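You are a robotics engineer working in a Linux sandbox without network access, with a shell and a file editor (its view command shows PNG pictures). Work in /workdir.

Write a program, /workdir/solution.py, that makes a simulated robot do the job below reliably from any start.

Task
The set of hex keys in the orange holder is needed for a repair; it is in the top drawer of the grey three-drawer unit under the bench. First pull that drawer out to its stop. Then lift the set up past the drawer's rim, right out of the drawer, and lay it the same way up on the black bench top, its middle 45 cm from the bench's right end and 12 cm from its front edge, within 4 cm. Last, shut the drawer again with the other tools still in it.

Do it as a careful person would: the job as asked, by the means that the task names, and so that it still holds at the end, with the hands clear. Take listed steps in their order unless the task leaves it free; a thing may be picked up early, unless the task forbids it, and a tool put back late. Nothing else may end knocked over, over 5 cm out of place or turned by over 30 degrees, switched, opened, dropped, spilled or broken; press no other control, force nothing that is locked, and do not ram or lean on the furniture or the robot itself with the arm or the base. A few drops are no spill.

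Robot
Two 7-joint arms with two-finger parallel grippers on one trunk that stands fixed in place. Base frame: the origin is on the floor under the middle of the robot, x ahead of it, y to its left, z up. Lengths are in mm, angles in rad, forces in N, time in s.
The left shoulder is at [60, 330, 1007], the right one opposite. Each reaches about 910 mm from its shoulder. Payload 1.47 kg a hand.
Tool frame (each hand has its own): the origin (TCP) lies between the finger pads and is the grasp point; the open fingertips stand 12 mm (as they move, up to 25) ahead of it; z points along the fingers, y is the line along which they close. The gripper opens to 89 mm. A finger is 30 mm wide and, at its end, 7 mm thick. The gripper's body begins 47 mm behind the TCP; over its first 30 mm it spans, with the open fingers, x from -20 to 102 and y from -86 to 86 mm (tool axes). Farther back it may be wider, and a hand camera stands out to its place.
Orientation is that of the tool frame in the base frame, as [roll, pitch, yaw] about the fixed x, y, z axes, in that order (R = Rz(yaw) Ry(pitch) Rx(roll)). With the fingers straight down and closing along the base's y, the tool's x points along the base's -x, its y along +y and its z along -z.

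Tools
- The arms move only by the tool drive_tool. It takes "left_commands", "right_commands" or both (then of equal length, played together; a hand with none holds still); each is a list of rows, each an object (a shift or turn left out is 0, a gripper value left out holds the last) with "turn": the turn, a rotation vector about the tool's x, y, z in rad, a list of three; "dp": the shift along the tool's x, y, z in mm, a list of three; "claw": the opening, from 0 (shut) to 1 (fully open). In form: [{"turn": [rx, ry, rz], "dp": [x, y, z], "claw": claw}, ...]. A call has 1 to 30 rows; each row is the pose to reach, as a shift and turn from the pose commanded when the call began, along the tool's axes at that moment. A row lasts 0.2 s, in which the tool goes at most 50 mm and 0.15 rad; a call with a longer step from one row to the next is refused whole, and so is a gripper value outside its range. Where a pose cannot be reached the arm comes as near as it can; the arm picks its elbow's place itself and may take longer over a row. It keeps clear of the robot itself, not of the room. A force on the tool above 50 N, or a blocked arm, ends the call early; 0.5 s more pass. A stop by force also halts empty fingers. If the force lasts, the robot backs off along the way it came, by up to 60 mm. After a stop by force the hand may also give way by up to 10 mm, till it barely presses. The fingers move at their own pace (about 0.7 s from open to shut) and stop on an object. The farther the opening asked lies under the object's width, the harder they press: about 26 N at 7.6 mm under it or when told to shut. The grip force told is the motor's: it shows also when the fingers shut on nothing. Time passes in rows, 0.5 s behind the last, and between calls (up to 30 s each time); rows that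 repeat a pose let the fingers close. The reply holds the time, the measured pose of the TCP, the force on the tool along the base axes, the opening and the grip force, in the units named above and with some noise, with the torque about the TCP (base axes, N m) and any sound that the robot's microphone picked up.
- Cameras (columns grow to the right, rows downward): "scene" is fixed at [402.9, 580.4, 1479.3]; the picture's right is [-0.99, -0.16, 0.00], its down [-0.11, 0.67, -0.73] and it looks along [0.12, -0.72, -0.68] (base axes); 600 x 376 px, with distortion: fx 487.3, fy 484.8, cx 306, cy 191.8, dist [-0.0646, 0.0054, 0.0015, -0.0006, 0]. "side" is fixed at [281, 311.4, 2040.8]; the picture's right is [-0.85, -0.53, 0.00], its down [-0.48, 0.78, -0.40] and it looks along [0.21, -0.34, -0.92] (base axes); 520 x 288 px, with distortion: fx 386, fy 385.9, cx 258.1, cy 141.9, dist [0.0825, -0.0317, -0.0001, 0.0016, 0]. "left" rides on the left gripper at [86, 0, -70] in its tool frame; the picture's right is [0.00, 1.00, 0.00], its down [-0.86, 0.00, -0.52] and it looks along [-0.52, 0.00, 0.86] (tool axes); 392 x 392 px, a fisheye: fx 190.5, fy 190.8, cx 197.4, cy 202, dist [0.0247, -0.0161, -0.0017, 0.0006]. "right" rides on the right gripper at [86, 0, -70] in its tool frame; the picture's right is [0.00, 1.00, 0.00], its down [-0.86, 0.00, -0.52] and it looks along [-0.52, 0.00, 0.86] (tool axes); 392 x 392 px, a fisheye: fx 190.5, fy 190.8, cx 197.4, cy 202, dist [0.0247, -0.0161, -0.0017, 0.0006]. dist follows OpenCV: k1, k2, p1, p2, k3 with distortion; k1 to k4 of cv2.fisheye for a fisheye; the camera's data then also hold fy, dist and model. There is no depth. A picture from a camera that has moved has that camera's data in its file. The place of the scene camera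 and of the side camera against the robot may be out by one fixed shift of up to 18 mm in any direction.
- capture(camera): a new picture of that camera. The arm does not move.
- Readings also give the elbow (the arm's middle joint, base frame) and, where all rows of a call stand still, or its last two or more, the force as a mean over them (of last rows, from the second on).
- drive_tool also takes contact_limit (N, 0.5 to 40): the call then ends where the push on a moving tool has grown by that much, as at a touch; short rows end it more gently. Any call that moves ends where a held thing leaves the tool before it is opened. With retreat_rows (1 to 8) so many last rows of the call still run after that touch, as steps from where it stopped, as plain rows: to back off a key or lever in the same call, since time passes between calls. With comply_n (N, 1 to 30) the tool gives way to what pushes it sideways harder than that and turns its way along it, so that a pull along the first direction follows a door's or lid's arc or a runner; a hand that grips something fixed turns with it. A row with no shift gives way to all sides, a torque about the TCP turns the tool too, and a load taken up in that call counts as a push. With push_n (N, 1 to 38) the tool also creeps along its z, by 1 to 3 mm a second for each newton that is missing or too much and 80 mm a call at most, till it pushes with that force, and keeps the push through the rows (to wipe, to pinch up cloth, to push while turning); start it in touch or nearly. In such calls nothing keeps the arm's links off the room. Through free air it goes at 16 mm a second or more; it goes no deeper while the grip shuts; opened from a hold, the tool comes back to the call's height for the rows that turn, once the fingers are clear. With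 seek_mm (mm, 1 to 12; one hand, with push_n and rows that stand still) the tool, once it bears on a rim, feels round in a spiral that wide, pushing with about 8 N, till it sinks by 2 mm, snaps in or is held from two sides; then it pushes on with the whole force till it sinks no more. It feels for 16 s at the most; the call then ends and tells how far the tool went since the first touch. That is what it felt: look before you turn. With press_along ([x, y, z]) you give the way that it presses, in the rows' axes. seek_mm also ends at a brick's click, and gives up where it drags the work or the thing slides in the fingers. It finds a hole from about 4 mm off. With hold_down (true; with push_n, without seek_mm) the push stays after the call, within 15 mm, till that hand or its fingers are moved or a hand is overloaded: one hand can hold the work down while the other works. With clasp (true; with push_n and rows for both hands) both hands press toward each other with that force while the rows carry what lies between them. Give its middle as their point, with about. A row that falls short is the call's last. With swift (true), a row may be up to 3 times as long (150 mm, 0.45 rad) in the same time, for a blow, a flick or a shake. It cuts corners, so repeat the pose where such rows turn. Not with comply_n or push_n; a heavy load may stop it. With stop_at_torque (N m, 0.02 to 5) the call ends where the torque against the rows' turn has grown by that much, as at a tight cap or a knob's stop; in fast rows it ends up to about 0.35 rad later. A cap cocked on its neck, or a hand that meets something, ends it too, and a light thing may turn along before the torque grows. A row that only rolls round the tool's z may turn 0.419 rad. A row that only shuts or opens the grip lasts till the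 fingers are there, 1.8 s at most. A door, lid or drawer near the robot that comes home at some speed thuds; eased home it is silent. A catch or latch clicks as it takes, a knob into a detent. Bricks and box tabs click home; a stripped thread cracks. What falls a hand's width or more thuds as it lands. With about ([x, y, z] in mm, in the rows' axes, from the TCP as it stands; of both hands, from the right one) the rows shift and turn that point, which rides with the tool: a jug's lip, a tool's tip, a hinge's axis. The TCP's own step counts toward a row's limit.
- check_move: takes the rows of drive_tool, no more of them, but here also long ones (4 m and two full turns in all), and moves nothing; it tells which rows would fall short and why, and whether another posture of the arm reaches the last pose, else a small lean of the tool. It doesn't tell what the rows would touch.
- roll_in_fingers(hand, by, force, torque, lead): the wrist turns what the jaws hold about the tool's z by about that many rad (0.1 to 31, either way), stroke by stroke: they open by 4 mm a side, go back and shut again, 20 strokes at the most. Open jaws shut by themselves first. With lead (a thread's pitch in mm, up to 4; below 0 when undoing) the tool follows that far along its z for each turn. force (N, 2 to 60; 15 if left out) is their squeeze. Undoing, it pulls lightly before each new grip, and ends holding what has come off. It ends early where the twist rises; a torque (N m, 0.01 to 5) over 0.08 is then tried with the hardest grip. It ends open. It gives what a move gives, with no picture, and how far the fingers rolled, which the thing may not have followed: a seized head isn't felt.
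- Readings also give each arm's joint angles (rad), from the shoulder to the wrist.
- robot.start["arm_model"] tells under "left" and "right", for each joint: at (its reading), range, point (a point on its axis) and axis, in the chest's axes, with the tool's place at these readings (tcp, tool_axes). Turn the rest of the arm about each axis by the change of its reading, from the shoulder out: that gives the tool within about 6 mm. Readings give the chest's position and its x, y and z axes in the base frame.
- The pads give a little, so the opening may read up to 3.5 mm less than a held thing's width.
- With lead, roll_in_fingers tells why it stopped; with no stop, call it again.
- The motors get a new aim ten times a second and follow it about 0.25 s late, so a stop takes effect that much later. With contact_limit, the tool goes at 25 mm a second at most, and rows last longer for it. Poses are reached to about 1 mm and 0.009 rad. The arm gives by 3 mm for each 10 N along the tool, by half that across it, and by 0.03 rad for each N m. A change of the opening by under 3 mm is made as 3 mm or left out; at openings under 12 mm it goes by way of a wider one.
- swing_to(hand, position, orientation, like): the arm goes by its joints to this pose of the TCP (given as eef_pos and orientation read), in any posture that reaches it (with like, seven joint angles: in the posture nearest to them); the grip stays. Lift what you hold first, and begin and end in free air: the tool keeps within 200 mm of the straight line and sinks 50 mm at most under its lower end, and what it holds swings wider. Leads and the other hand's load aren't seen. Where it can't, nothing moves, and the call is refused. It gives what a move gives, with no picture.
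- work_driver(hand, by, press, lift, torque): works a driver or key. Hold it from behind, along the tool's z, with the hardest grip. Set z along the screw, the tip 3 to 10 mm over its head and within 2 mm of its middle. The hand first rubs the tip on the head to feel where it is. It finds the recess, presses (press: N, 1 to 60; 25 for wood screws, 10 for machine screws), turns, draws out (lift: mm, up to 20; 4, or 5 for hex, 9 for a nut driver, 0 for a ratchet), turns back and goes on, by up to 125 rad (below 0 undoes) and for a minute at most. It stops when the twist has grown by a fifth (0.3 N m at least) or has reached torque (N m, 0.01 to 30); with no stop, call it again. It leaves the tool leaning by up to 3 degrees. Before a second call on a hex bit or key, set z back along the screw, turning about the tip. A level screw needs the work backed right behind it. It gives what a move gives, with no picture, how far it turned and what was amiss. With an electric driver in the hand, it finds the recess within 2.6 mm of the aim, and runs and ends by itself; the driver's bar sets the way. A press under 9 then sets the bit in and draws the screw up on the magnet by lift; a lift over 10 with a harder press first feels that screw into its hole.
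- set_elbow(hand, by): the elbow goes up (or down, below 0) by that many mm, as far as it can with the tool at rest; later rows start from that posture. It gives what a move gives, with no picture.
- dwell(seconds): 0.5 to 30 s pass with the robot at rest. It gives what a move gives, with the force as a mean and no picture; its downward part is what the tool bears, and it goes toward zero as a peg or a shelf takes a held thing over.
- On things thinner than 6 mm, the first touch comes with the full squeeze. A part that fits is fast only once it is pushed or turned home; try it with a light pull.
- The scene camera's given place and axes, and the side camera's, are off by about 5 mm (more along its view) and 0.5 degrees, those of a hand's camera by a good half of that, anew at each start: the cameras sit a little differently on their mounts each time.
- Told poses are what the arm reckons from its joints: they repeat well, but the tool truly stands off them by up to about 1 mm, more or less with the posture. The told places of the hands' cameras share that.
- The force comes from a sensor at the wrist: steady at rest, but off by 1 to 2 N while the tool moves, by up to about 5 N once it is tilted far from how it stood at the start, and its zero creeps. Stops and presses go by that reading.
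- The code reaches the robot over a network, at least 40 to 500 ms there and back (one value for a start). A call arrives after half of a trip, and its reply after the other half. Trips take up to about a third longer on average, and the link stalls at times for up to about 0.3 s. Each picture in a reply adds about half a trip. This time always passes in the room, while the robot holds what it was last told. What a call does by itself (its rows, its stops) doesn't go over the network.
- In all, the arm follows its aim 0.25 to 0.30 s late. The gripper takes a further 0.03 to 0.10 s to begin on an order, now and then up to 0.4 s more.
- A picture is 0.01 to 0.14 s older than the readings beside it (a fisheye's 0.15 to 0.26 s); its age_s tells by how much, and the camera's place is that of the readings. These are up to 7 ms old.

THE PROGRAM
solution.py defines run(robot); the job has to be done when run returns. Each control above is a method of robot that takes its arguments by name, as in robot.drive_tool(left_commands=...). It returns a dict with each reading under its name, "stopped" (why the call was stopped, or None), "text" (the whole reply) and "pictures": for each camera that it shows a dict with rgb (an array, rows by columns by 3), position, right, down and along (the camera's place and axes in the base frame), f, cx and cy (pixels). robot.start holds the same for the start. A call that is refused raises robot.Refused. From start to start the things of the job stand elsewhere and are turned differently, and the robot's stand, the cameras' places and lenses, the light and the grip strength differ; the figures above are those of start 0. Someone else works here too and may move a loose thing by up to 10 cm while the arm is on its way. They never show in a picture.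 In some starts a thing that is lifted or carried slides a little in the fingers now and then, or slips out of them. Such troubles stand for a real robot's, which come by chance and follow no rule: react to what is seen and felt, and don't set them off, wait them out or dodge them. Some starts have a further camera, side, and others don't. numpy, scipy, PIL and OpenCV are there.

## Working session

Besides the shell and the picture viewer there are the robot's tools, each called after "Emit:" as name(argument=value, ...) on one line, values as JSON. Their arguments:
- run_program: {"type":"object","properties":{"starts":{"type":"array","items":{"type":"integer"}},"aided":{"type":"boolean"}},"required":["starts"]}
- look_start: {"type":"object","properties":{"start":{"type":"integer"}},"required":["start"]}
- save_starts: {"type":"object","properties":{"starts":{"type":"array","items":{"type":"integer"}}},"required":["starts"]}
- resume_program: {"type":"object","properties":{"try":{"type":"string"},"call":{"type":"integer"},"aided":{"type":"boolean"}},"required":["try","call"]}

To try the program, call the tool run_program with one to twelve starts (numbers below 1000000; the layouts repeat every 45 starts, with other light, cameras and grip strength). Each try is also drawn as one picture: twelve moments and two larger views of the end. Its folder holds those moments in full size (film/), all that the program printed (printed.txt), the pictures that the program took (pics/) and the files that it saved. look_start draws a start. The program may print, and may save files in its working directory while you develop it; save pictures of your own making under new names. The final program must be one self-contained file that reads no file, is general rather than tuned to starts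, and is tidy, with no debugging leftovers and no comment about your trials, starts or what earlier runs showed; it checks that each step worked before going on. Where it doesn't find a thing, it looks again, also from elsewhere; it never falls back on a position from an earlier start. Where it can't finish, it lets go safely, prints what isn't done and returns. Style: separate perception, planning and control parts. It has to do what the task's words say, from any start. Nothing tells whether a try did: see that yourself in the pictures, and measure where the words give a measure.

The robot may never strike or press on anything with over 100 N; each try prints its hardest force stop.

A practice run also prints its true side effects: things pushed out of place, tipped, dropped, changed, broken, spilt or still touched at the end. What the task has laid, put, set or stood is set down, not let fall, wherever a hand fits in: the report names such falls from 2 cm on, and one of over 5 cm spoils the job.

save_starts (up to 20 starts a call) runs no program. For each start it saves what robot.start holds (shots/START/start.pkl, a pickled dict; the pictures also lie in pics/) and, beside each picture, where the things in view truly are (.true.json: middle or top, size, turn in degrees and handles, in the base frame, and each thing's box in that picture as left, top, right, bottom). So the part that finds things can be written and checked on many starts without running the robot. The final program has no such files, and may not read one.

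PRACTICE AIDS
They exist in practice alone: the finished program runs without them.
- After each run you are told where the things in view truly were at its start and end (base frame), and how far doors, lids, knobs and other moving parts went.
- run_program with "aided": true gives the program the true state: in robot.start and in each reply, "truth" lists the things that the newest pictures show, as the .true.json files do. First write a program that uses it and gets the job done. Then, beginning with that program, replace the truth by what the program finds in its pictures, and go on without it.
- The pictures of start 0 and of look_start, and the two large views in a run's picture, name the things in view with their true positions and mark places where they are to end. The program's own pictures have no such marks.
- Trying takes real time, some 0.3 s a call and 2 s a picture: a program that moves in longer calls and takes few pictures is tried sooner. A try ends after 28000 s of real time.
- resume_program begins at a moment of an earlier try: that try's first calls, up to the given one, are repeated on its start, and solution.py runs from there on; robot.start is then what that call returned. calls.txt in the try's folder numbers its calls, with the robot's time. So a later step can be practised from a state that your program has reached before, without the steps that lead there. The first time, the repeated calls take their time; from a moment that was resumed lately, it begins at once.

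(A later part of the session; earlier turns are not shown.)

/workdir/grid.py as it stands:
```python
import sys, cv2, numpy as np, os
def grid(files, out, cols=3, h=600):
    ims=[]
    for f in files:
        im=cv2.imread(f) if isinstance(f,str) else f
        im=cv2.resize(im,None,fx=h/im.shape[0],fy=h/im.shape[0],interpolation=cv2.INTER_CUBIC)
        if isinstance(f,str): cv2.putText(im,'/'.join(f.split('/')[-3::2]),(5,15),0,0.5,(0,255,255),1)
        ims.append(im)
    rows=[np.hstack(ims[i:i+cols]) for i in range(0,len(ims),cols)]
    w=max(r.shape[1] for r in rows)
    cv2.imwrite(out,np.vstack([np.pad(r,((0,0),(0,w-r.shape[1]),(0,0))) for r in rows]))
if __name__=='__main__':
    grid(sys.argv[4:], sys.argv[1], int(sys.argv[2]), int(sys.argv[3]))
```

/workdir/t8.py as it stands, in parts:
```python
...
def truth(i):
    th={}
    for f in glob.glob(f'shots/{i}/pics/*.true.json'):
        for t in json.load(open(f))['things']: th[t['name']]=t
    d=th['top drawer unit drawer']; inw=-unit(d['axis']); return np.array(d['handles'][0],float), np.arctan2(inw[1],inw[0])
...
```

```bash
cd /workdir; cat parts/e_control.py parts/f_job.py parts/x_log.py parts/x_aid.py
```

```text
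# ----------------------------------------------------------------------------------------------
# Control: the robot's calls
# ----------------------------------------------------------------------------------------------

ROW_TIME, ROWS_PER_CALL = 0.2, 30


def row_to(base, place, axes):
    """The row that takes the tool from the base pose to this one."""
    return {"dp": ((place - base[0]) @ base[1]).tolist(),
            "turn": Rotation.from_matrix(base[1].T @ axes).as_rotvec().tolist()}


class Hand:
    """One arm with its gripper and camera."""

    def __init__(self, rig, side):
        self.rig, self.side, self.arm = rig, side, Arm(rig.robot.start, side)
        self.parked = False

    def _read(self, name):
        return np.array(self.rig.reply[f"{self.side}_{name}"], float)

    @property
    def pose(self):
        return self._read("eef_pos"), Rotation.from_euler("xyz", self._read("orientation")).as_matrix()

    @property
    def posture(self):
        return self._read("joint angles")

    @property
    def opening(self):
        return float(self._read("opening"))

    def holds(self, thickness):
        return abs(self.opening - thickness + 1) < 4.5

    def _drive(self, rows, **options):
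        return self.rig.call("drive_tool", **{f"{self.side}_commands": rows}, **options)

    def set_opening(self, width):
        if abs(width - self.opening) > 3:
            self._drive([{"claw": width / FULL_OPENING}])

    def grip(self, thickness):
        """Shut the fingers. True if they stopped on something this thick."""
        self.set_opening(0.0)
        return self.holds(thickness)

    def move(self, *poses, speed=120.0, touch=None):
        """Go straight through the poses. True if it got there, False if something stopped it.

        touch: the growth of force (N) that is to stop it.
        """
        (places,), (axes,) = straight_poses([[self.pose, *poses]], speed * ROW_TIME, 0.1)
        way, options = list(zip(places, axes)), {"contact_limit": touch} if touch else {}
        for i in range(0, len(way) - 1, ROWS_PER_CALL):
            rows = [row_to(way[i], *pose) for pose in way[i + 1:i + 1 + ROWS_PER_CALL]]
            if self._drive(rows, **options):
                return False
        return True

    def shift(self, offset, **options):
        place, axes = self.pose
        return self.move((place + offset, axes), **options)

    def is_at(self, pose, tolerance=6.0):
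        place, axes = self.pose
        return (np.linalg.norm(place - pose[0]) < tolerance
                and np.linalg.norm(turn_between(axes, pose[1])) < tolerance / 100)

    def can_reach(self, poses):
        """The robot's own word on straight moves through the poses."""
        (places,), (axes,) = straight_poses([[self.pose, *poses]], 120.0, 0.6)
        rows = [row_to(self.pose, *pose) for pose in zip(places[1:], axes[1:])]
        verdict = self.rig.robot.check_move(**{f"{self.side}_commands": rows})
        return "fall short" not in verdict["text"]

    def swing(self, posture):
        """Go straight by the joints to a posture, in hops short enough to keep to that line."""
        for hop in between(self.posture, posture, 0.8)[1:]:
            place, axes = self.arm.pose(hop)
            orientation = Rotation.from_matrix(axes).as_euler("xyz")
            if self.rig.call("swing_to", hand=self.side, position=place.tolist(),
                             orientation=orientation.tolist(), like=hop.tolist()):
                raise Failure(f"the {self.side} arm was stopped on its way")

    def view(self):
        self.rig.call("dwell", seconds=0.5)
        return self.view_of(self.rig.robot.capture(camera=self.side)["pictures"][self.side])

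    def view_of(self, picture):
        return View(picture, self.arm.balls(self.posture, tool_balls(self.opening)))


class Rig:
    """Both arms. One works at a time, while the other is parked."""

    def __init__(self, robot):
        self.robot, self.reply = robot, robot.start
        self.rng = np.random.default_rng(0)
        self.hands = [Hand(self, side) for side in SIDES]
        self.parking = {}

    def call(self, name, **arguments):
        """Make a call and keep its readings. True if it was stopped early."""
        self.reply = getattr(self.robot, name)(**arguments)
        return self.reply["stopped"] is not None

    def other(self, hand):
        return self.hands[1 - self.hands.index(hand)]

    def space(self, hand, room, opening, other_posture=None):
        other = self.other(hand)
        posture = other.posture if other_posture is None else other_posture
        return Space(hand.arm, room, other.arm.balls(posture, coarse_tool_balls(FULL_OPENING)), opening)

    def parking_posture(self, hand, room):
        if hand not in self.parking:
            space = self.space(hand, room, FULL_OPENING)
            strokes = find_strokes(space, hand.posture, parking_options(hand.side), self.rng)
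            self.parking[hand] = strokes[0].posture if strokes else hand.posture
        return self.parking[hand]

    def travel(self, hand, room, posture):
        """Take a clear way to the posture. False if there is none."""
        path = find_path(self.space(hand, room, hand.opening), hand.posture, posture, self.rng)
        if path is None:
            return False
        hand.parked = False
        try:
            for waypoint in path[1:]:
                hand.swing(waypoint)
        except self.robot.Refused:
            return False
        return True

    def park(self, hand, room):
        if not hand.parked:
            if not any(self.travel(hand, room, self.parking_posture(hand, room)) for _ in range(3)):
                raise Failure(f"the {hand.side} arm has no clear way out")
            hand.parked = True

    def choices(self, options, room, seeds=24):
        """(hand, stroke) for the options that an arm can carry out, the best first."""
        choices, opening = [], max((option.opening for option in options), default=0.0)
        for hand in self.hands:
            space = self.space(hand, room, opening, self.parking_posture(self.other(hand), room))
            for stroke in find_strokes(space, hand.posture, options, self.rng, seeds=seeds):
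                choices.append((hand, replace(stroke, cost=stroke.cost + 1.5 * hand.parked)))
        return sorted(choices, key=lambda choice: choice[1].cost)

    def begin(self, choices, room, stroke_room=None):
        """Bring a hand to the first pose of the best choice that works: (hand, option) or None."""
        for hand, stroke in choices[:6]:
            option = stroke.option
            self.park(self.other(hand), room)
            hand.set_opening(min(hand.opening, option.opening))
            if not self.travel(hand, room, stroke.posture):
                continue
            hand.set_opening(option.opening)
            if len(option.poses) == 1 or self.can_do(hand, option, stroke_room or room):
                return hand, option
        return None

    def can_do(self, hand, option, room):
        space = self.space(hand, room, option.opening)
        return stays_clear(space, hand.posture, option.poses) and hand.can_reach(option.poses)

    def look(self, room, eyes, target):
        """A list with a view of the target from one of the eyes; empty if none is in reach."""
        begun = self.begin(self.choices(look_options(room, eyes, target), room, seeds=12), room)
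        return [begun[0].view()] if begun else []


# ----------------------------------------------------------------------------------------------
# The job
# ----------------------------------------------------------------------------------------------

class Job:
    def __init__(self, robot):
        self.rig = Rig(robot)
        self.bench = self.drawer = None

    @property
    def room(self):
        return room_boxes(self.bench, self.drawer)

    # Finding the furniture

    def survey(self):
        views = [hand.view_of(self.rig.robot.start["pictures"][hand.side]) for hand in self.rig.hands]
        self.drawer = spot_drawer_unit(views)
        self.bench = bench_over(self.drawer)
        self.bench = self.survey_bench()
        self.drawer = self.survey_handle()

    def survey_bench(self):
        guess, views = self.bench, []
        for inward, aside in ((30, 130), (-110, 400)):
            eyes = [guess.at(inward - back, aside + more, 330) for back, more in ((0, 0), (0, 120), (100, 0), (100, 150))]
            views += self.rig.look(self.room, eyes, guess.at(20, 0.6 * aside, 0))
        return measure_bench(views, guess)

    def survey_handle(self):
        guess, views = self.drawer, []
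        for rise in (20, 52):
            eyes = [guess.at(0, aside, 0) - distance * leaning(guess.inward, 90 - rise)
                    for distance, aside in ((200, 0), (200, 60), (200, -60), (260, 0))]
            views += self.rig.look(self.room, eyes, guess.origin)
        return measure_handle(views, guess)

    # The drawer

    def take_drawer(self, outs):
        """Pinch the drawer so that it can be slid to one of these places, the first by choice."""
        for out in outs:
            stroke_room = room_boxes(self.bench, replace(self.drawer, out=min(out, self.drawer.out)))
            choices = self.rig.choices(slide_options(self.bench, self.drawer, out), stroke_room)
            begun = self.rig.begin(choices, self.room, stroke_room)
            if begun:
                return *begun, out
        raise Failure("no arm can slide the drawer on from where it is")

    def slide_drawer(self, outs):
        """One stroke towards one of these places. True if it ended at a stop of the drawer."""
        hand, option, out = self.take_drawer(outs)
        drawer, start, at_stop = self.drawer, self.drawer.out, False
        held = hand.move(option.poses[1], touch=6) and hand.grip(option.thickness)
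        if held:
            taken_at = hand.pose[0]
            if 0 < out < TRAVEL:
                legs = [(out, 25)]
            else:
                legs = [(out - 40 * np.sign(out - start), 25), (out + 25 * np.sign(out - start), 10)]
            for goal, speed in legs:
                if not at_stop and (goal - drawer.out) * (out - start) > 0:
                    at_stop = not hand.shift((drawer.out - goal) * drawer.inward, speed=speed, touch=16)
                    drawer.out = start + (taken_at - hand.pose[0]) @ drawer.inward
            held = hand.holds(option.thickness)
        hand.set_opening(option.opening)
        hand.shift(option.poses[3][0] - option.poses[2][0])
        log("slide", held, at_stop, drawer.out)
        return held and at_stop

    def open_drawer(self):
        for _ in range(6):
            if self.slide_drawer([TRAVEL + 5] + [out for out in (340, 200, 180) if out > self.drawer.out + 25]):
                return

    def shut_drawer(self):
        for _ in range(6):
            if self.slide_drawer([-5] + [out for out in (180, 200, 340) if out < self.drawer.out - 25]):
                break
        self.survey_handle()

    # The set

    def find_set(self):
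        drawer = self.drawer
        eyes = [drawer.at(x, y, 270) for x, y in ((230, 0), (230, 90), (230, -90), (300, 0))]
        views = self.rig.look(self.room, eyes, drawer.at(230, 0, TRAY_FLOOR))
        return find_set(views, drawer.at(0, 0, TRAY_FLOOR)[2])

    def carries(self, keys):
        headings = self.bench.yaw + np.radians(np.arange(-75, 76, 25))
        choices = []
        for short, cost in ((0, 0.0), (15, 1.5)):
            options = carry_options(self.bench, self.drawer, keys, self.bench.goal - short * unit(self.bench.goal * [1, 1, 0]), headings)
            choices += self.rig.choices([replace(o, cost=o.cost + cost) for o in options], self.room, seeds=12)
        return sorted(choices, key=lambda c: c[1].cost)

    def carry(self, keys):
        hand, carry = self.rig.begin(self.carries(keys), self.room)
        print("carry", hand.side, carry.tilt, carry.along, np.degrees(carry.swivel).round(), round(carry.cost, 1))
        seen = find_set([hand.view()], keys.foot[2])
        if np.linalg.norm(seen.foot - keys.foot) > 15:
            print("moved", seen, keys)
            return False
        carry = carry.laid_out(self.bench, self.drawer, seen)
        hand.move(carry.poses[0])
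        there = hand.move(carry.poses[1], touch=5)
        keys = find_set([hand.view()], keys.foot[2])
        if not there or np.linalg.norm(seen.foot - keys.foot) > 8 or not hand.grip(carry.thickness):
            print("missed", there, seen, keys)
            hand.set_opening(carry.opening)
            hand.move(carry.poses[0])
            return False
        hand.view()
        ok = hand.move(*carry.poses[2:-2])
        find_set([hand.view()], 0)
        if not hand.holds(carry.thickness):
            print("slipped", ok, TRUTH["hex key set"])
            self.rig.robot.capture(camera="scene")
            return False
        if hand.move((carry.poses[-2][0] + 12 * UP, carry.poses[-2][1]), touch=4):
            hand.shift(-24 * UP, speed=8, touch=4)
        hand.set_opening(carry.opening)
        hand.shift(HOVER * UP)
        find_set([hand.view()], self.bench.corner[2])
        return True

    def move_set(self):
        for _ in range(4):
            if self.carry(self.find_set()):
                return


def run(robot):
    job = Job(robot)
    job.survey()
    job.open_drawer()
    job.move_set()
    job.shut_drawer()
    for hand in job.rig.hands:
        job.rig.park(hand, job.room)


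# ---- development only: logging
import pickle
np.set_printoptions(precision=1, suppress=True, linewidth=200)
_log = open('log.txt', 'w'); TRUTH = {}; _views = []
def log(*a): print(*a, file=_log, flush=True)
class Spy:
    def __init__(s, robot):
        s._r = robot; s.start = robot.start; s.Refused = robot.Refused; s.n = 0
        for t in robot.start.get('truth', []): TRUTH[t['name']] = t
    def __getattr__(s, name):
        def f(**k):
            s.n += 1
            try: r = getattr(s._r, name)(**k)
            except s.Refused as e:
                log(s.n, name, 'REFUSED', e); raise
            for t in r.get('truth', []) or []: TRUTH[t['name']] = t
            side = k.get('hand') or k.get('camera') or ('left' if 'left_commands' in k else 'right' if 'right_commands' in k else None)
            if name == 'check_move': log(s.n, name, side, r['text'][:300])
            elif name == 'capture': log(s.n, name, side)
            elif name != 'dwell':
                rows = k.get(side + '_commands')
                what = f"dev {np.abs(np.array(r[side + '_joint angles']) - k['like']).max():.2f}" if name == 'swing_to' else f"{len(rows)} {({a: np.round(b, 2).tolist() for a, b in rows[-1].items()})} {k.get('contact_limit', '')}"
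                log(s.n, r['time'], name, side, what, 'p', r[side + '_eef_pos'], 'F', r[side + '_contact_force'], 'T', r[side + '_ft_torque'], 'o', r[side + '_opening'], r[side + '_gripper_force'], (r['stopped'] or '')[:110],
                    [l for l in r['text'].split('\n') if not l.startswith(('left', 'right', 'chest', 'time')) and 'stopped' not in l and 'stops so far' not in l] or '')
            return r
        return f
_view_of = Hand.view_of
def view_of(s, picture):
    balls = s.arm.balls(s.posture, tool_balls(s.opening))
    _views.append(dict(picture=picture, balls=balls, n=s.rig.robot.n, truth=dict(TRUTH), pose=s.pose, opening=s.opening))
    v = _view_of(s, picture); v.index = len(_views) - 1
    return v
Hand.view_of = view_of
_calls = []
def spy(name):
    f = globals()[name]
    def g(views, *a, **k):
        r = f(views, *a, **k); _calls.append((name, [v.index for v in views], [vars(x).copy() if hasattr(x, '__dict__') else x for x in a])); log('  >>', name, r); return r
    globals()[name] = g
_run = run
def run(robot):
    for name in ('spot_drawer_unit', 'measure_bench', 'measure_handle', 'find_set'): spy(name)
    try: _run(Spy(robot))
    finally: pickle.dump((_views, _calls), open('views.pkl', 'wb'))


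# ---- development only: truth in place of perception
_spot = spot_drawer_unit
def spot_drawer_unit(views): return _spot(views)[0]
def bench_over(drawer): return Bench(drawer.at(-22, -380, 230), drawer.yaw)
_T0 = {}
def true_drawer():
    if not _T0:
        t = TRUTH['top drawer unit drawer']; inw = -unit(t['axis']); _T0['d'] = Drawer(np.array(t['handles'][0], float), np.arctan2(inw[1], inw[0]))
    return replace(_T0['d'])
def measure_bench(views, guess): return bench_over(true_drawer())
def measure_handle(views, guess): return true_drawer()
def find_set(views, z):
    t = TRUTH['hex key set']; log(t)
    return KeySet(np.array([*t['centre'][:2], t['foot_top_z'][0]]), np.radians(t['yaw']))
```

View /workdir/start0/pics/000_scene.png

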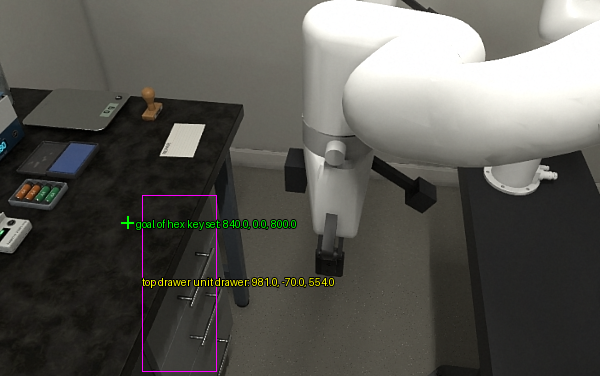

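```bash
cd /workdir; ls; ls runs | tail -30; cat dv.py; cat t10.py; ls runs/008_start6* 2>/dev/null; cat shots/0/*.true.json 2>/dev/null | head -5; ls shots/0 shots/0/pics
```

```text
dev.py
dv.py
grid.py
kin.py
list.py
log.txt
mont.py
parts
pics
runs
shots
solution.py
start0
t1.py
t10.py
t11.py
t12.py
t13.py
t14.py
t15.py
t2.py
t3.py
t4.py
t5.py
t6.py
t7.py
t8.py
t9.py
tmp
003_start0
004_start0
005_start0
006_start1
006_start15
006_start23
006_start4
006_start8
006_start9
007_start0
007_start1
008_start2
008_start3
008_start4
008_start5
008_start6
008_start7
008_start8
008_start9
import sys, pickle, glob, time, os, json
for f in ('a_head','b_percep','c_plan','d_task'): exec(open(f'parts/{f}.py').read())
from grid import grid
np.set_printoptions(precision=1,suppress=True,linewidth=170)
def runs(pattern='*'):
    for f in sorted(glob.glob(f'runs/{pattern}/views.pkl')):
        views,calls=pickle.load(open(f,'rb')); yield f.split('/')[1],views,calls
def mk(v): return View(v['picture'],v['balls'])
def true_drawer(views):
    t=next(v['truth']['top drawer unit drawer'] for v in views if 'top drawer unit drawer' in v['truth']); inw=-unit(t['axis']); return Drawer(np.array(t['handles'][0],float),np.arctan2(inw[1],inw[0]))
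def bgr(v): return np.ascontiguousarray(np.asarray(v.rgb)[...,::-1].astype(np.uint8))
from t8 import *
rng=np.random.default_rng(0)
for i,s,d,b in layouts():
    if i not in map(int,sys.argv[1:]): continue
    d=replace(d,out=455); room=room_boxes(b,d); P=park(s,room,rng); print(i,d.handle)
    for x,y,a in ((140,45,0),(140,45,30),(140,45,60),(140,45,90),(140,45,135),(190,70,0),(190,70,90),(280,60,20),(260,60,-20)):
        t0=time.time(); out=[]
        for short in (0,16):
            k=KeySet(d.at(x,y,-33),d.yaw+np.radians(a)); opts=carry_options(b,d,k,b.goal-short*d.inward,b.yaw+np.radians(np.arange(-75,76,25))); t1=time.time()
            r=best(P,room,opts,rng,seeds=12)
            out.append([None if x is None else (x[0],round(x[1].cost,1),x[2].tilt,x[2].along,round(np.degrees(x[2].swivel))) for x in r])
        print('   ',x,y,a,len(opts),*out,round(time.time()-t0,1))
calls.txt
film
film.png
log.txt
pics
printed.txt
solution.py
views.pkl
shots/0:
pics
start.pkl

shots/0/pics:
000_left.json
000_left.png
000_left.true.json
000_right.json
000_right.png
000_right.true.json
000_scene.json
000_scene.png
000_scene.true.json
000_side.json
000_side.png
000_side.true.json
```

```bash
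cd /workdir; cat t8.py; cat runs/008_start6/log.txt | cut -c1-260 | tail -75
```

```text
import sys
for f in ('a_head','b_percep','c_plan','d_task'): exec(open(f'parts/{f}.py').read())
import pickle, json, glob, time, os
np.set_printoptions(precision=1,suppress=True,linewidth=170)
def truth(i):
    th={}
    for f in glob.glob(f'shots/{i}/pics/*.true.json'):
        for t in json.load(open(f))['things']: th[t['name']]=t
    d=th['top drawer unit drawer']; inw=-unit(d['axis']); return np.array(d['handles'][0],float), np.arctan2(inw[1],inw[0])
def layouts():
    seen=set()
    for i in range(32):
        h,yaw=truth(i)
        if tuple(h) in seen: continue
        seen.add(tuple(h)); s=pickle.load(open(f'shots/{i}/start.pkl','rb'))
        d=Drawer(h,yaw); yield i,s,d,Bench(d.at(-22,-380,230),yaw)
def park(s,room,rng):
    out={}
    for side in SIDES:
        arm=Arm(s,side); q=np.array(s[side+'_joint angles'])
        sp=Space(arm,room,np.array([[0,0,-999,1.]]),88.8)
        out[side]=arm,find_strokes(sp,q,parking_options(side),rng)[0].posture
    return out
def best(P,room,opts,rng,**k):
    res=[]
    for side in SIDES:
        o=[x for x in SIDES if x!=side][0]
        if not opts: res.append(None); continue
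        sp=Space(P[side][0],room,P[o][0].balls(P[o][1],coarse_tool_balls(88.8)),max(x.opening for x in opts))
        st=find_strokes(sp,P[side][1],opts,rng,**k)
        res.append((len(st),st[0],st[0].option) if st else None)
    return res
67 capture right
{'name': 'hex key set', 'centre': [475.0, -51.0, 551.0], 'size': [105.0, 36.0, 28.0], 'yaw': -1.0, 'tilt': 0, 'foot_top_z': [537.0, 565.0]}
  >> find_set KeySet(foot=array([475., -51., 537.]), yaw=np.float64(-0.017453292519943295))
68 capture scene
69 119.5 swing_to right dev 0.01 p [547.5, -140.3, 735.7] F [-0.2, -0.3, 0.8] T [0.0, -0.08, -0.02] o 0.0 23.2  
70 121.0 drive_tool right 1 {'claw': 1.0}  p [547.4, -139.7, 736.0] F [-0.2, -0.2, 0.5] T [0.0, -0.05, -0.02] o 88.7 0.1  
72 capture right
{'name': 'hex key set', 'centre': [475.0, -51.0, 551.0], 'size': [105.0, 36.0, 28.0], 'yaw': -1.0, 'tilt': 0, 'foot_top_z': [537.0, 565.0]}
  >> find_set KeySet(foot=array([475., -51., 537.]), yaw=np.float64(-0.017453292519943295))
73 128.4 drive_tool right 1 {'claw': 0.61}  p [547.4, -139.7, 736.0] F [-0.2, -0.1, 0.5] T [0.0, -0.06, -0.02] o 54.1 0.1  
74 130.5 swing_to right dev 0.02 p [482.8, -52.0, 641.4] F [-0.4, -0.4, 0.6] T [0.05, -0.1, -0.03] o 54.1 0.1  
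75 check_move right every row is in reach
77 capture right
{'name': 'hex key set', 'centre': [475.0, -51.0, 551.0], 'size': [105.0, 36.0, 28.0], 'yaw': -1.0, 'tilt': 0, 'foot_top_z': [537.0, 565.0]}
  >> find_set KeySet(foot=array([475., -51., 537.]), yaw=np.float64(-0.017453292519943295))
78 134.0 drive_tool right 1 {'dp': [0.26, 0.66, 0.08], 'turn': [-0.0, -0.0, -0.0]}  p [482.2, -50.6, 641.2] F [-0.3, -0.4, 0.6] T [0.05, -0.08, -0.04] o 54.1 0.1  
79 137.6 drive_tool right 3 {'dp': [-40.22, -1.02, 56.95], 'turn': [0.01, -0.0, 0.0]} 5 p [481.8, -51.3, 571.5] F [-0.2, -0.2, 0.6] T [0.03, -0.08, -0.02] o 54.1 0.1  
81 capture right
{'name': 'hex key set', 'centre': [475.0, -51.0, 551.0], 'size': [105.0, 36.0, 28.0], 'yaw': -1.0, 'tilt': 0, 'foot_top_z': [537.0, 565.0]}
  >> find_set KeySet(foot=array([475., -51., 537.]), yaw=np.float64(-0.017453292519943295))
82 141.0 drive_tool right 1 {'claw': 0.0}  p [481.8, -51.3, 571.9] F [-0.3, -0.2, 0.7] T [0.01, -0.1, -0.02] o 36.0 27.7  
84 capture right
85 149.2 drive_tool right 30 {'dp': [-24.64, -17.21, -382.23], 'turn': [-1.17, 0.01, 1.66]}  p [721.9, -71.3, 870.7] F [-0.1, 0.4, -1.6] T [-0.08, -0.01, -0.03] o 36.0 27.3  
86 151.0 drive_tool right 5 {'dp': [52.03, 95.02, 36.43], 'turn': [-0.13, -0.0, 0.18]}  p [835.2, -58.3, 871.2] F [0.3, 0.4, -1.5] T [-0.09, 0.03, -0.02] o 36.0 27.6  
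88 capture right
{'name': 'hex key set', 'centre': [839.0, -53.0, 844.0], 'size': [105.0, 36.0, 28.0], 'yaw': -130.0, 'tilt': 4, 'foot_top_z': [827.0, 862.0]}
  >> find_set KeySet(foot=array([839., -53., 827.]), yaw=np.float64(-2.2689280275926285))
89 154.2 drive_tool right 2 {'dp': [-12.44, -1.65, 21.48], 'turn': [0.01, -0.0, -0.0]} 4 p [835.1, -55.1, 847.1] F [0.0, 0.3, -1.4] T [-0.07, 0.02, -0.01] o 36.0 27.6  
90 156.0 drive_tool right 16 {'dp': [-13.83, 0.09, 19.62], 'turn': [0.0, 0.0, 0.0]} 4 p [835.0, -55.1, 844.2] F [0.1, 0.5, 0.7] T [-0.14, 0.01, -0.01] o 36.0 27.7 stopped in row 5 (right hand): the force on the tool changed by as much as was asked; the command
91 157.1 drive_tool right 1 {'claw': 0.61}  p [835.0, -55.2, 844.2] F [-0.2, 0.2, 0.3] T [-0.05, -0.01, -0.02] o 54.4 0.0  
92 158.6 drive_tool right 3 {'dp': [40.16, -0.32, -57.33], 'turn': [0.0, 0.0, 0.0]}  p [835.2, -55.4, 914.4] F [0.1, 0.1, 0.6] T [-0.04, 0.02, 0.01] o 54.4 0.0  
94 capture right
{'name': 'hex key set', 'centre': [839.0, -50.0, 814.0], 'size': [105.0, 36.0, 28.0], 'yaw': -130.0, 'tilt': 0, 'foot_top_z': [800.0, 828.0]}
  >> find_set KeySet(foot=array([839., -50., 800.]), yaw=np.float64(-2.2689280275926285))
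95 162.2 drive_tool right 1 {'claw': 0.45}  p [834.5, -55.5, 913.6] F [-0.1, 0.3, 0.5] T [-0.07, 0.01, -0.02] o 40.5 0.0  
96 164.0 swing_to right dev 0.01 p [681.4, 50.3, 857.7] F [0.0, 0.6, 0.4] T [-0.09, 0.02, -0.02] o 40.5 0.1  
97 165.5 swing_to right dev 0.03 p [549.6, 33.6, 780.6] F [0.0, 0.1, 0.2] T [-0.04, 0.0, 0.0] o 40.5 0.0  
98 167.0 swing_to right dev 0.03 p [403.4, -30.8, 723.2] F [-0.2, 0.0, 0.2] T [-0.02, -0.02, 0.0] o 40.5 0.0  
99 168.4 swing_to right dev 0.01 p [333.8, -120.1, 687.3] F [-0.1, 0.0, 0.4] T [0.0, -0.02, 0.0] o 40.5 0.0  
100 check_move right every row is in reach
101 171.2 drive_tool right 2 {'dp': [0.01, 0.42, 45.3], 'turn': [-0.0, -0.0, 0.0]} 6 p [334.8, -120.1, 641.9] F [-0.1, -0.1, 0.3] T [0.02, -0.02, 0.0] o 40.5 0.0  
102 172.6 drive_tool right 1 {'claw': 0.0}  p [334.6, -120.3, 642.0] F [-1.0, -0.4, 1.1] T [0.36, -0.03, 0.03] o 18.0 27.6  
103 179.3 drive_tool right 30 {'dp': [-0.33, 147.75, -0.06], 'turn': [0.0, 0.0, 0.0]} 16 p [480.0, -120.6, 641.6] F [-4.4, 0.3, 3.0] T [0.14, 0.09, 0.08] o 18.0 27.6  
104 185.3 drive_tool right 26 {'dp': [-0.28, 128.05, -0.05], 'turn': [0.0, 0.0, 0.0]} 16 p [608.2, -120.7, 641.5] F [-3.9, 1.3, 1.5] T [0.07, -0.14, -0.15] o 18.0 28.3  
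105 186.8 drive_tool right 1 {'claw': 0.45}  p [608.3, -120.7, 641.4] F [-0.2, 0.0, 0.5] T [0.0, -0.03, 0.01] o 39.4 0.0  
106 188.0 drive_tool right 2 {'dp': [0.0, -0.34, -45.0], 'turn': [0.0, 0.0, 0.0]}  p [609.5, -121.1, 687.0] F [-0.2, 0.1, 0.3] T [0.0, -0.02, 0.0] o 39.4 0.0  
slide True False 182.20000000000005
107 189.5 drive_tool right 1 {'claw': 0.38}  p [610.0, -121.1, 687.1] F [-0.3, 0.2, 0.4] T [-0.02, -0.05, 0.0] o 34.0 0.0  
108 190.7 swing_to right dev 0.01 p [610.9, -116.0, 692.1] F [-0.1, 0.1, 0.4] T [-0.01, -0.02, 0.0] o 33.7 0.1  
109 192.5 swing_to right dev 0.04 p [545.9, 49.8, 705.4] F [-0.3, 0.4, 0.2] T [-0.06, -0.03, -0.02] o 33.7 0.1  
110 194.2 swing_to right dev 0.04 p [499.5, 7.5, 629.5] F [-0.1, 0.4, 0.3] T [-0.04, 0.0, -0.03] o 34.0 0.1  
111 195.4 swing_to right dev 0.02 p [485.8, -61.4, 587.3] F [0.0, 0.4, 0.1] T [-0.05, 0.02, -0.05] o 34.0 0.0  
112 196.5 swing_to right dev 0.01 p [488.8, -103.4, 588.6] F [0.2, 0.4, 0.1] T [-0.03, 0.02, -0.05] o 34.0 0.0  
113 197.7 swing_to right dev 0.02 p [515.3, -120.5, 600.7] F [-0.1, 0.4, 0.3] T [-0.04, 0.02, -0.06] o 33.7 0.0  
114 check_move right every row is in reach
115 200.5 drive_tool right 2 {'dp': [0.62, 0.39, 45.06], 'turn': [-0.0, 0.0, 0.0]} 6 p [553.1, -119.5, 575.8] F [-0.1, 0.5, 0.0] T [-0.04, -0.02, -0.07] o 33.7 0.0  
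116 201.7 drive_tool right 1 {'claw': 0.0}  p [552.8, -119.6, 575.5] F [-0.2, 0.4, 0.2] T [-0.01, -0.01, -0.05] o 11.6 27.5  
117 208.4 drive_tool right 30 {'dp': [0.26, 84.23, 120.72], 'turn': [0.0, 0.0, 0.0]} 16 p [698.1, -119.7, 575.6] F [-3.6, -1.5, 1.6] T [0.05, -0.03, 0.05] o 11.6 27.6  
118 213.5 drive_tool right 30 {'dp': [0.22, 33.87, 48.34], 'turn': [0.0, 0.0, 0.0]} 16 p [734.0, -119.8, 575.6] F [-2.1, -0.9, 1.1] T [-0.14, -0.03, -0.44] o 11.6 27.9 stopped in row 22 (right hand): the force on the tool changed by as much as was asked; the c
119 215.3 drive_tool right 1 {'claw': 0.38}  p [734.1, -119.9, 575.6] F [-0.2, 0.2, -0.2] T [-0.01, -0.05, -0.02] o 34.3 0.0  
120 216.5 drive_tool right 2 {'dp': [-0.12, 0.03, -45.0], 'turn': [0.0, 0.0, 0.0]}  p [696.2, -118.4, 600.9] F [-0.1, 0.4, 0.1] T [-0.04, 0.03, -0.06] o 34.3 0.0  
slide True True 1.0
121 217.8 swing_to right dev 0.01 p [662.6, -102.9, 574.9] F [-0.1, 0.3, 0.3] T [-0.01, 0.02, -0.05] o 34.3 0.0  
122 219.0 swing_to right dev 0.01 p [667.9, -105.9, 585.3] F [0.1, 0.4, 0.1] T [-0.03, 0.02, -0.04] o 34.3 0.1  
123 220.7 swing_to right dev 0.00 p [658.1, -151.7, 621.3] F [-0.5, 0.3, 0.2] T [-0.04, -0.01, -0.07] o 34.3 0.2  
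124 222.0 drive_tool right 1 {'claw': 1.0}  p [658.1, -151.6, 621.5] F [-0.5, 0.3, 0.2] T [-0.04, -0.02, -0.07] o 88.7 0.0  
126 capture right
127 225.4 swing_to right dev 0.01 p [668.8, -153.0, 635.0] F [-0.4, 0.2, 0.2] T [-0.03, -0.03, -0.05] o 88.7 0.1  
129 capture right
  >> measure_handle Drawer(handle=array([ 742., -120.,  570.]), yaw=np.float64(-0.0), out=0.0)
130 228.5 swing_to right dev 0.01 p [625.7, -319.8, 596.7] F [-0.1, 0.6, 0.5] T [-0.06, 0.01, -0.04] o 88.7 0.0  
131 230.0 swing_to right dev 0.12 p [607.5, -420.6, 651.2] F [-0.1, 0.0, 0.4] T [0.01, 0.02, 0.0] o 88.7 0.0  
132 231.6 swing_to right dev 0.02 p [570.0, -554.2, 825.3] F [0.0, 0.0, 0.6] T [0.0, 0.0, 0.0] o 88.7 0.1  
133 234.1 swing_to right dev 0.08 p [434.9, -611.4, 993.3] F [-0.3, -0.1, 0.2] T [0.01, -0.04, 0.0] o 88.7 0.1  
134 236.7 swing_to right dev 0.01 p [259.7, -560.4, 1119.7] F [-0.2, -0.1, 0.5] T [0.03, -0.04, 0.0] o 88.7 0.0  
```

```bash
cd /workdir; cat list.py; python list.py 2>&1 | head -40
```

```text
import pickle, json, glob, os
for i in range(45):
    if not os.path.exists(f'shots/{i}'): continue
    s=pickle.load(open(f'shots/{i}/start.pkl','rb'))
    th={}
    for f in glob.glob(f'shots/{i}/pics/*.true.json'):
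        for t in json.load(open(f))['things']:
            t.pop('box',None); th[t['name']]=t
    print(i, list(s['pictures']), s['left_eef_pos'], s['right_eef_pos'], s['chest position'], s['chest axes'][0], s['pictures']['scene']['position'], s['pictures']['right']['rgb'].shape, s['pictures']['right']['f'])
    for t in th.values(): print('    ', t)
0 ['scene', 'right', 'left', 'side'] [428.5, 175.4, 1030.1] [407.5, -218.9, 1064.5] [-0.1, 0.1, 1007.1] [1.0, -0.0002, 0.0] [ 402.9  580.4 1479.3] (392, 392, 3) 190.5
     {'name': 'top drawer unit drawer', 'centre': [981.0, -70.0, 554.0], 'handles': [[742.0, -70.0, 570.0]], 'moves': 'slides', 'axis': [-1.0, 0.0, 0.0], 'now': 0.0, 'shut_open': [0.0, 455.0]}
     {'name': 'right bench end', 'top': [870.0, -200.0, 800.0], 'size': [400.0, 220.0], 'yaw': -90.0}
1 ['scene', 'right', 'left', 'side'] [385.9, 66.2, 1086.9] [568.7, -299.7, 999.2] [0.1, -0.1, 1006.9] [1.0, 0.0, 0.0] [ 548.8  405.6 1572.9] (392, 392, 3) 190.5
     {'name': 'top drawer unit drawer', 'centre': [981.0, -120.0, 554.0], 'handles': [[742.0, -120.0, 570.0]], 'moves': 'slides', 'axis': [-1.0, 0.0, 0.0], 'now': 0.0, 'shut_open': [0.0, 455.0]}
     {'name': 'right bench end', 'top': [870.0, -250.0, 800.0], 'size': [400.0, 220.0], 'yaw': -90.0}
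     {'name': 'repair ticket', 'centre': [820.0, -330.0, 800.0], 'size': [127.0, 76.0, 0.0], 'yaw': -85.0, 'tilt': 0, 'foot_top_z': [800.0, 800.0]}
     {'name': 'rubber stamp', 'centre': [930.0, -420.0, 839.0], 'size': [62.0, 32.0, 78.0], 'yaw': -90.0, 'tilt': 0, 'foot_top_z': [800.0, 878.0], 'handles': [[930.0, -420.0, 861.0]]}
2 ['scene', 'right', 'left', 'side'] [441.0, 140.0, 1060.7] [472.2, -285.3, 1037.2] [0.0, -0.0, 1006.9] [1.0, -0.0002, 0.0] [ 201.4  944.9 1464.2] (392, 392, 3) 190.5
     {'name': 'top drawer unit drawer', 'centre': [981.0, -120.0, 554.0], 'handles': [[742.0, -120.0, 570.0]], 'moves': 'slides', 'axis': [-1.0, 0.0, 0.0], 'now': 0.0, 'shut_open': [0.0, 455.0]}
     {'name': 'right bench end', 'top': [870.0, -250.0, 800.0], 'size': [400.0, 220.0], 'yaw': -90.0}
     {'name': 'repair ticket', 'centre': [820.0, -330.0, 800.0], 'size': [127.0, 76.0, 0.0], 'yaw': -85.0, 'tilt': 0, 'foot_top_z': [800.0, 800.0]}
3 ['scene', 'right', 'left', 'side'] [483.9, 212.1, 1002.1] [429.5, -171.7, 1060.2] [0.1, 0.0, 1007.1] [1.0, -0.0002, 0.0] [ 438.4  659.  1441.2] (392, 392, 3) 190.5
     {'name': 'top drawer unit drawer', 'centre': [981.0, -20.0, 554.0], 'handles': [[742.0, -20.0, 570.0]], 'moves': 'slides', 'axis': [-1.0, 0.0, 0.0], 'now': 0.0, 'shut_open': [0.0, 455.0]}
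     {'name': 'right bench end', 'top': [870.0, -150.0, 800.0], 'size': [400.0, 220.0], 'yaw': -90.0}
4 ['scene', 'right', 'left', 'side'] [429.5, 171.8, 1056.3] [428.8, -174.5, 1044.3] [0.1, 0.0, 1007.0] [1.0, -0.0002, 0.0] [ 375.2  721.4 1285.7] (392, 392, 3) 190.5
     {'name': 'top drawer unit drawer', 'centre': [931.0, -70.0, 554.0], 'handles': [[692.0, -70.0, 570.0]], 'moves': 'slides', 'axis': [-1.0, 0.0, 0.0], 'now': 0.0, 'shut_open': [0.0, 455.0]}
     {'name': 'right bench end', 'top': [820.0, -200.0, 800.0], 'size': [400.0, 220.0], 'yaw': -90.0}
     {'name': 'repair ticket', 'centre': [770.0, -280.0, 800.0], 'size': [127.0, 76.0, 0.0], 'yaw': -85.0, 'tilt': 0, 'foot_top_z': [800.0, 800.0]}
5 ['scene', 'right', 'left', 'side'] [453.3, 93.4, 1022.4] [403.4, -225.7, 1062.9] [0.1, -0.0, 1007.3] [1.0, -0.0002, 0.0] [ 212.3 -774.5 1521. ] (392, 392, 3) 190.5
     {'name': 'top drawer unit drawer', 'centre': [931.0, -120.0, 554.0], 'handles': [[692.0, -120.0, 570.0]], 'moves': 'slides', 'axis': [-1.0, 0.0, 0.0], 'now': 0.0, 'shut_open': [0.0, 455.0]}
     {'name': 'right bench end', 'top': [820.0, -250.0, 800.0], 'size': [400.0, 220.0], 'yaw': -90.0}
6 ['scene', 'right', 'left', 'side'] [440.6, 141.9, 998.7] [432.0, -314.2, 1045.5] [-0.1, -0.0, 1007.1] [1.0, -0.0002, 0.0] [  88.3 -714.9 1469.8] (392, 392, 3) 190.5
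     {'name': 'top drawer unit drawer', 'centre': [981.0, -120.0, 554.0], 'handles': [[742.0, -120.0, 570.0]], 'moves': 'slides', 'axis': [-1.0, 0.0, 0.0], 'now': 0.0, 'shut_open': [0.0, 455.0]}
     {'name': 'right bench end', 'top': [870.0, -250.0, 800.0], 'size': [400.0, 220.0], 'yaw': -90.0}
7 ['scene', 'right', 'left', 'side'] [425.8, 181.0, 1036.1] [461.1, -261.5, 1025.6] [-0.0, 0.0, 1006.9] [1.0, -0.0002, 0.0] [ 406.2 -903.1 1356.1] (392, 392, 3) 190.5
     {'name': 'top drawer unit drawer', 'centre': [981.0, -70.0, 554.0], 'handles': [[742.0, -70.0, 570.0]], 'moves': 'slides', 'axis': [-1.0, 0.0, 0.0], 'now': 0.0, 'shut_open': [0.0, 455.0]}
     {'name': 'right bench end', 'top': [870.0, -200.0, 800.0], 'size': [400.0, 220.0], 'yaw': -90.0}
     {'name': 'repair ticket', 'centre': [820.0, -280.0, 800.0], 'size': [127.0, 76.0, 0.0], 'yaw': -85.0, 'tilt': 0, 'foot_top_z': [800.0, 800.0]}
8 ['scene', 'right', 'left', 'side'] [434.7, 491.6, 1030.6] [462.7, 15.7, 1013.9] [0.2, -0.1, 1007.0] [1.0, 0.0, 0.0] [ 692.2 -438.8 1439.4] (392, 392, 3) 190.5
     {'name': 'top drawer unit drawer', 'centre': [779.0, 680.0, 554.0], 'handles': [[610.0, 511.0, 570.0]], 'moves': 'slides', 'axis': [-0.71, -0.71, 0.0], 'now': 0.0, 'shut_open': [0.0, 455.0]}
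     {'name': 'right bench end', 'top': [792.0, 509.0, 800.0], 'size': [400.0, 220.0], 'yaw': -45.0}
     {'name': 'repair ticket', 'centre': [813.0, 417.0, 800.0], 'size': [127.0, 76.0, 0.0], 'yaw': -40.0, 'tilt': 0, 'foot_top_z': [800.0, 800.0]}
9 ['scene', 'right', 'left', 'side'] [454.1, 663.3, 1078.2] [448.9, -214.2, 1064.8] [-0.0, 0.1, 1007.1] [1.0, 0.0004, 0.0] [ 857.  -875.2 1358.7] (392, 392, 3) 190.5
     {'name': 'top drawer unit drawer', 'centre': [884.0, 220.0, 554.0], 'handles': [[716.0, 51.0, 570.0]], 'moves': 'slides', 'axis': [-0.71, -0.71, 0.0], 'now': 0.0, 'shut_open': [0.0, 455.0]}
     {'name': 'right bench end', 'top': [898.0, 50.0, 800.0], 'size': [400.0, 220.0], 'yaw': -45.0}
     {'name': 'grey and purple screwdriver', 'centre': [586.0, 750.0, 814.0], 'size': [23.0, 23.0, 110.0], 'yaw': 142.0, 'tilt': 91, 'foot_top_z': [801.0, 826.0]}
     {'name': 'trackball base', 'centre': [484.0, 809.0, 814.0], 'size': [135.0, 96.0, 21.0], 'yaw': -45.0, 'tilt': 0, 'foot_top_z': [803.0, 824.0]}
     {'name': 'red trackball ball', 'centre': [671.0, 693.0, 824.0], 'size': [34.0, 34.0, 34.0], 'yaw': -45.0, 'tilt': 0, 'foot_top_z': [807.0, 841.0]}
     {'name': 'battery tester', 'centre': [636.0, 566.0, 816.0], 'size': [50.0, 120.0, 32.0], 'yaw': -45.0, 'tilt': 0, 'foot_top_z': [800.0, 832.0]}
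```

```bash
cd /workdir; cat > t16.py <<'E'
from t8 import *
for i in range(32):
    h,y=truth(i); print(i,h[:2],round(np.degrees(y)),end=' | ')
E
OMP_NUM_THREADS=1 python t16.py; echo; grep -h "hex key set" runs/00[678]_*/log.txt | cut -c1-200 | sort | uniq | head -50
```

```text
0 [742. -70.] 0 | 1 [ 742. -120.] 0 | 2 [ 742. -120.] 0 | 3 [742. -20.] 0 | 4 [692. -70.] 0 | 5 [ 692. -120.] 0 | 6 [ 742. -120.] 0 | 7 [742. -70.] 0 | 8 [610. 511.] 45 | 9 [716.  51.] 45 | 10 [ 692. -120.] 0 | 11 [645. 122.] 45 | 12 [539. 440.] 45 | 13 [ 692. -120.] 0 | 14 [692. -20.] 0 | 15 [ 546. -150.] -45 | 16 [742. -20.] 0 | 17 [692. -20.] 0 | 18 [742. -70.] 0 | 19 [742. -70.] 0 | 20 [ 742. -120.] 0 | 21 [742. -70.] 0 | 22 [692. -70.] 0 | 23 [792. -20.] 0 | 24 [742. -70.] 0 | 25 [645. 122.] 45 | 26 [742. -70.] 0 | 27 [ 742. -120.] 0 | 28 [692. -70.] 0 | 29 [ 692. -120.] 0 | 30 [642. -70.] 0 | 31 [742. -70.] 0 | 
{'name': 'hex key set', 'centre': [363.0, -75.0, 551.0], 'size': [105.0, 36.0, 28.0], 'yaw': 176.0, 'tilt': 0, 'foot_top_z': [537.0, 565.0]}
{'name': 'hex key set', 'centre': [397.0, 353.0, 551.0], 'size': [105.0, 36.0, 28.0], 'yaw': 19.0, 'tilt': 0, 'foot_top_z': [537.0, 565.0]}
{'name': 'hex key set', 'centre': [410.0, 48.0, 551.0], 'size': [105.0, 36.0, 28.0], 'yaw': -126.0, 'tilt': 0, 'foot_top_z': [537.0, 565.0]}
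{'name': 'hex key set', 'centre': [420.0, -15.0, 551.0], 'size': [105.0, 36.0, 28.0], 'yaw': 106.0, 'tilt': 0, 'foot_top_z': [537.0, 565.0]}
{'name': 'hex key set', 'centre': [431.0, -77.0, 551.0], 'size': [105.0, 36.0, 28.0], 'yaw': 0.0, 'tilt': 0, 'foot_top_z': [537.0, 565.0]}
{'name': 'hex key set', 'centre': [435.0, -54.0, 551.0], 'size': [105.0, 36.0, 28.0], 'yaw': -87.0, 'tilt': 0, 'foot_top_z': [537.0, 565.0]}
{'name': 'hex key set', 'centre': [439.0, -31.0, 551.0], 'size': [105.0, 36.0, 28.0], 'yaw': 126.0, 'tilt': 0, 'foot_top_z': [537.0, 565.0]}
{'name': 'hex key set', 'centre': [459.0, -43.0, 551.0], 'size': [105.0, 36.0, 28.0], 'yaw': -104.0, 'tilt': 0, 'foot_top_z': [537.0, 565.0]}
{'name': 'hex key set', 'centre': [475.0, -51.0, 551.0], 'size': [105.0, 36.0, 28.0], 'yaw': -1.0, 'tilt': 0, 'foot_top_z': [537.0, 565.0]}
{'name': 'hex key set', 'centre': [476.0, -52.0, 551.0], 'size': [105.0, 36.0, 28.0], 'yaw': 4.0, 'tilt': 0, 'foot_top_z': [537.0, 565.0]}
{'name': 'hex key set', 'centre': [477.0, -130.0, 551.0], 'size': [105.0, 36.0, 28.0], 'yaw': 168.0, 'tilt': 0, 'foot_top_z': [537.0, 565.0]}
{'name': 'hex key set', 'centre': [630.0, 630.0, 814.0], 'size': [105.0, 36.0, 28.0], 'yaw': -5.0, 'tilt': 0, 'foot_top_z': [800.0, 828.0]}
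{'name': 'hex key set', 'centre': [630.0, 631.0, 846.0], 'size': [105.0, 36.0, 28.0], 'yaw': -5.0, 'tilt': 4, 'foot_top_z': [829.0, 864.0]}
{'name': 'hex key set', 'centre': [736.0, 169.0, 814.0], 'size': [105.0, 36.0, 28.0], 'yaw': 175.0, 'tilt': 0, 'foot_top_z': [800.0, 828.0]}
{'name': 'hex key set', 'centre': [737.0, 170.0, 848.0], 'size': [105.0, 36.0, 28.0], 'yaw': 175.0, 'tilt': 0, 'foot_top_z': [834.0, 863.0]}
{'name': 'hex key set', 'centre': [790.0, -1.0, 814.0], 'size': [105.0, 36.0, 28.0], 'yaw': 50.0, 'tilt': 0, 'foot_top_z': [800.0, 828.0]}
{'name': 'hex key set', 'centre': [791.0, -1.0, 849.0], 'size': [105.0, 36.0, 28.0], 'yaw': 50.0, 'tilt': 0, 'foot_top_z': [835.0, 863.0]}
{'name': 'hex key set', 'centre': [791.0, -49.0, 814.0], 'size': [105.0, 36.0, 28.0], 'yaw': 75.0, 'tilt': 0, 'foot_top_z': [800.0, 828.0]}
{'name': 'hex key set', 'centre': [791.0, -51.0, 848.0], 'size': [105.0, 36.0, 28.0], 'yaw': 75.0, 'tilt': 0, 'foot_top_z': [834.0, 862.0]}
{'name': 'hex key set', 'centre': [825.0, 48.0, 814.0], 'size': [105.0, 36.0, 28.0], 'yaw': -25.0, 'tilt': 0, 'foot_top_z': [800.0, 828.0]}
{'name': 'hex key set', 'centre': [826.0, 46.0, 848.0], 'size': [105.0, 36.0, 28.0], 'yaw': -26.0, 'tilt': 0, 'foot_top_z': [834.0, 863.0]}
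{'name': 'hex key set', 'centre': [838.0, 2.0, 814.0], 'size': [105.0, 36.0, 28.0], 'yaw': -153.0, 'tilt': 0, 'foot_top_z': [800.0, 828.0]}
{'name': 'hex key set', 'centre': [839.0, -50.0, 814.0], 'size': [105.0, 36.0, 28.0], 'yaw': -130.0, 'tilt': 0, 'foot_top_z': [800.0, 828.0]}
{'name': 'hex key set', 'centre': [839.0, -53.0, 844.0], 'size': [105.0, 36.0, 28.0], 'yaw': -130.0, 'tilt': 4, 'foot_top_z': [827.0, 862.0]}
{'name': 'hex key set', 'centre': [841.0, -50.0, 814.0], 'size': [105.0, 36.0, 28.0], 'yaw': -155.0, 'tilt': 0, 'foot_top_z': [800.0, 828.0]}
{'name': 'hex key set', 'centre': [841.0, -51.0, 849.0], 'size': [105.0, 36.0, 28.0], 'yaw': -155.0, 'tilt': 0, 'foot_top_z': [835.0, 863.0]}
{'name': 'hex key set', 'centre': [841.0, 1.0, 814.0], 'size': [105.0, 36.0, 28.0], 'yaw': -130.0, 'tilt': 0, 'foot_top_z': [800.0, 828.0]}
```

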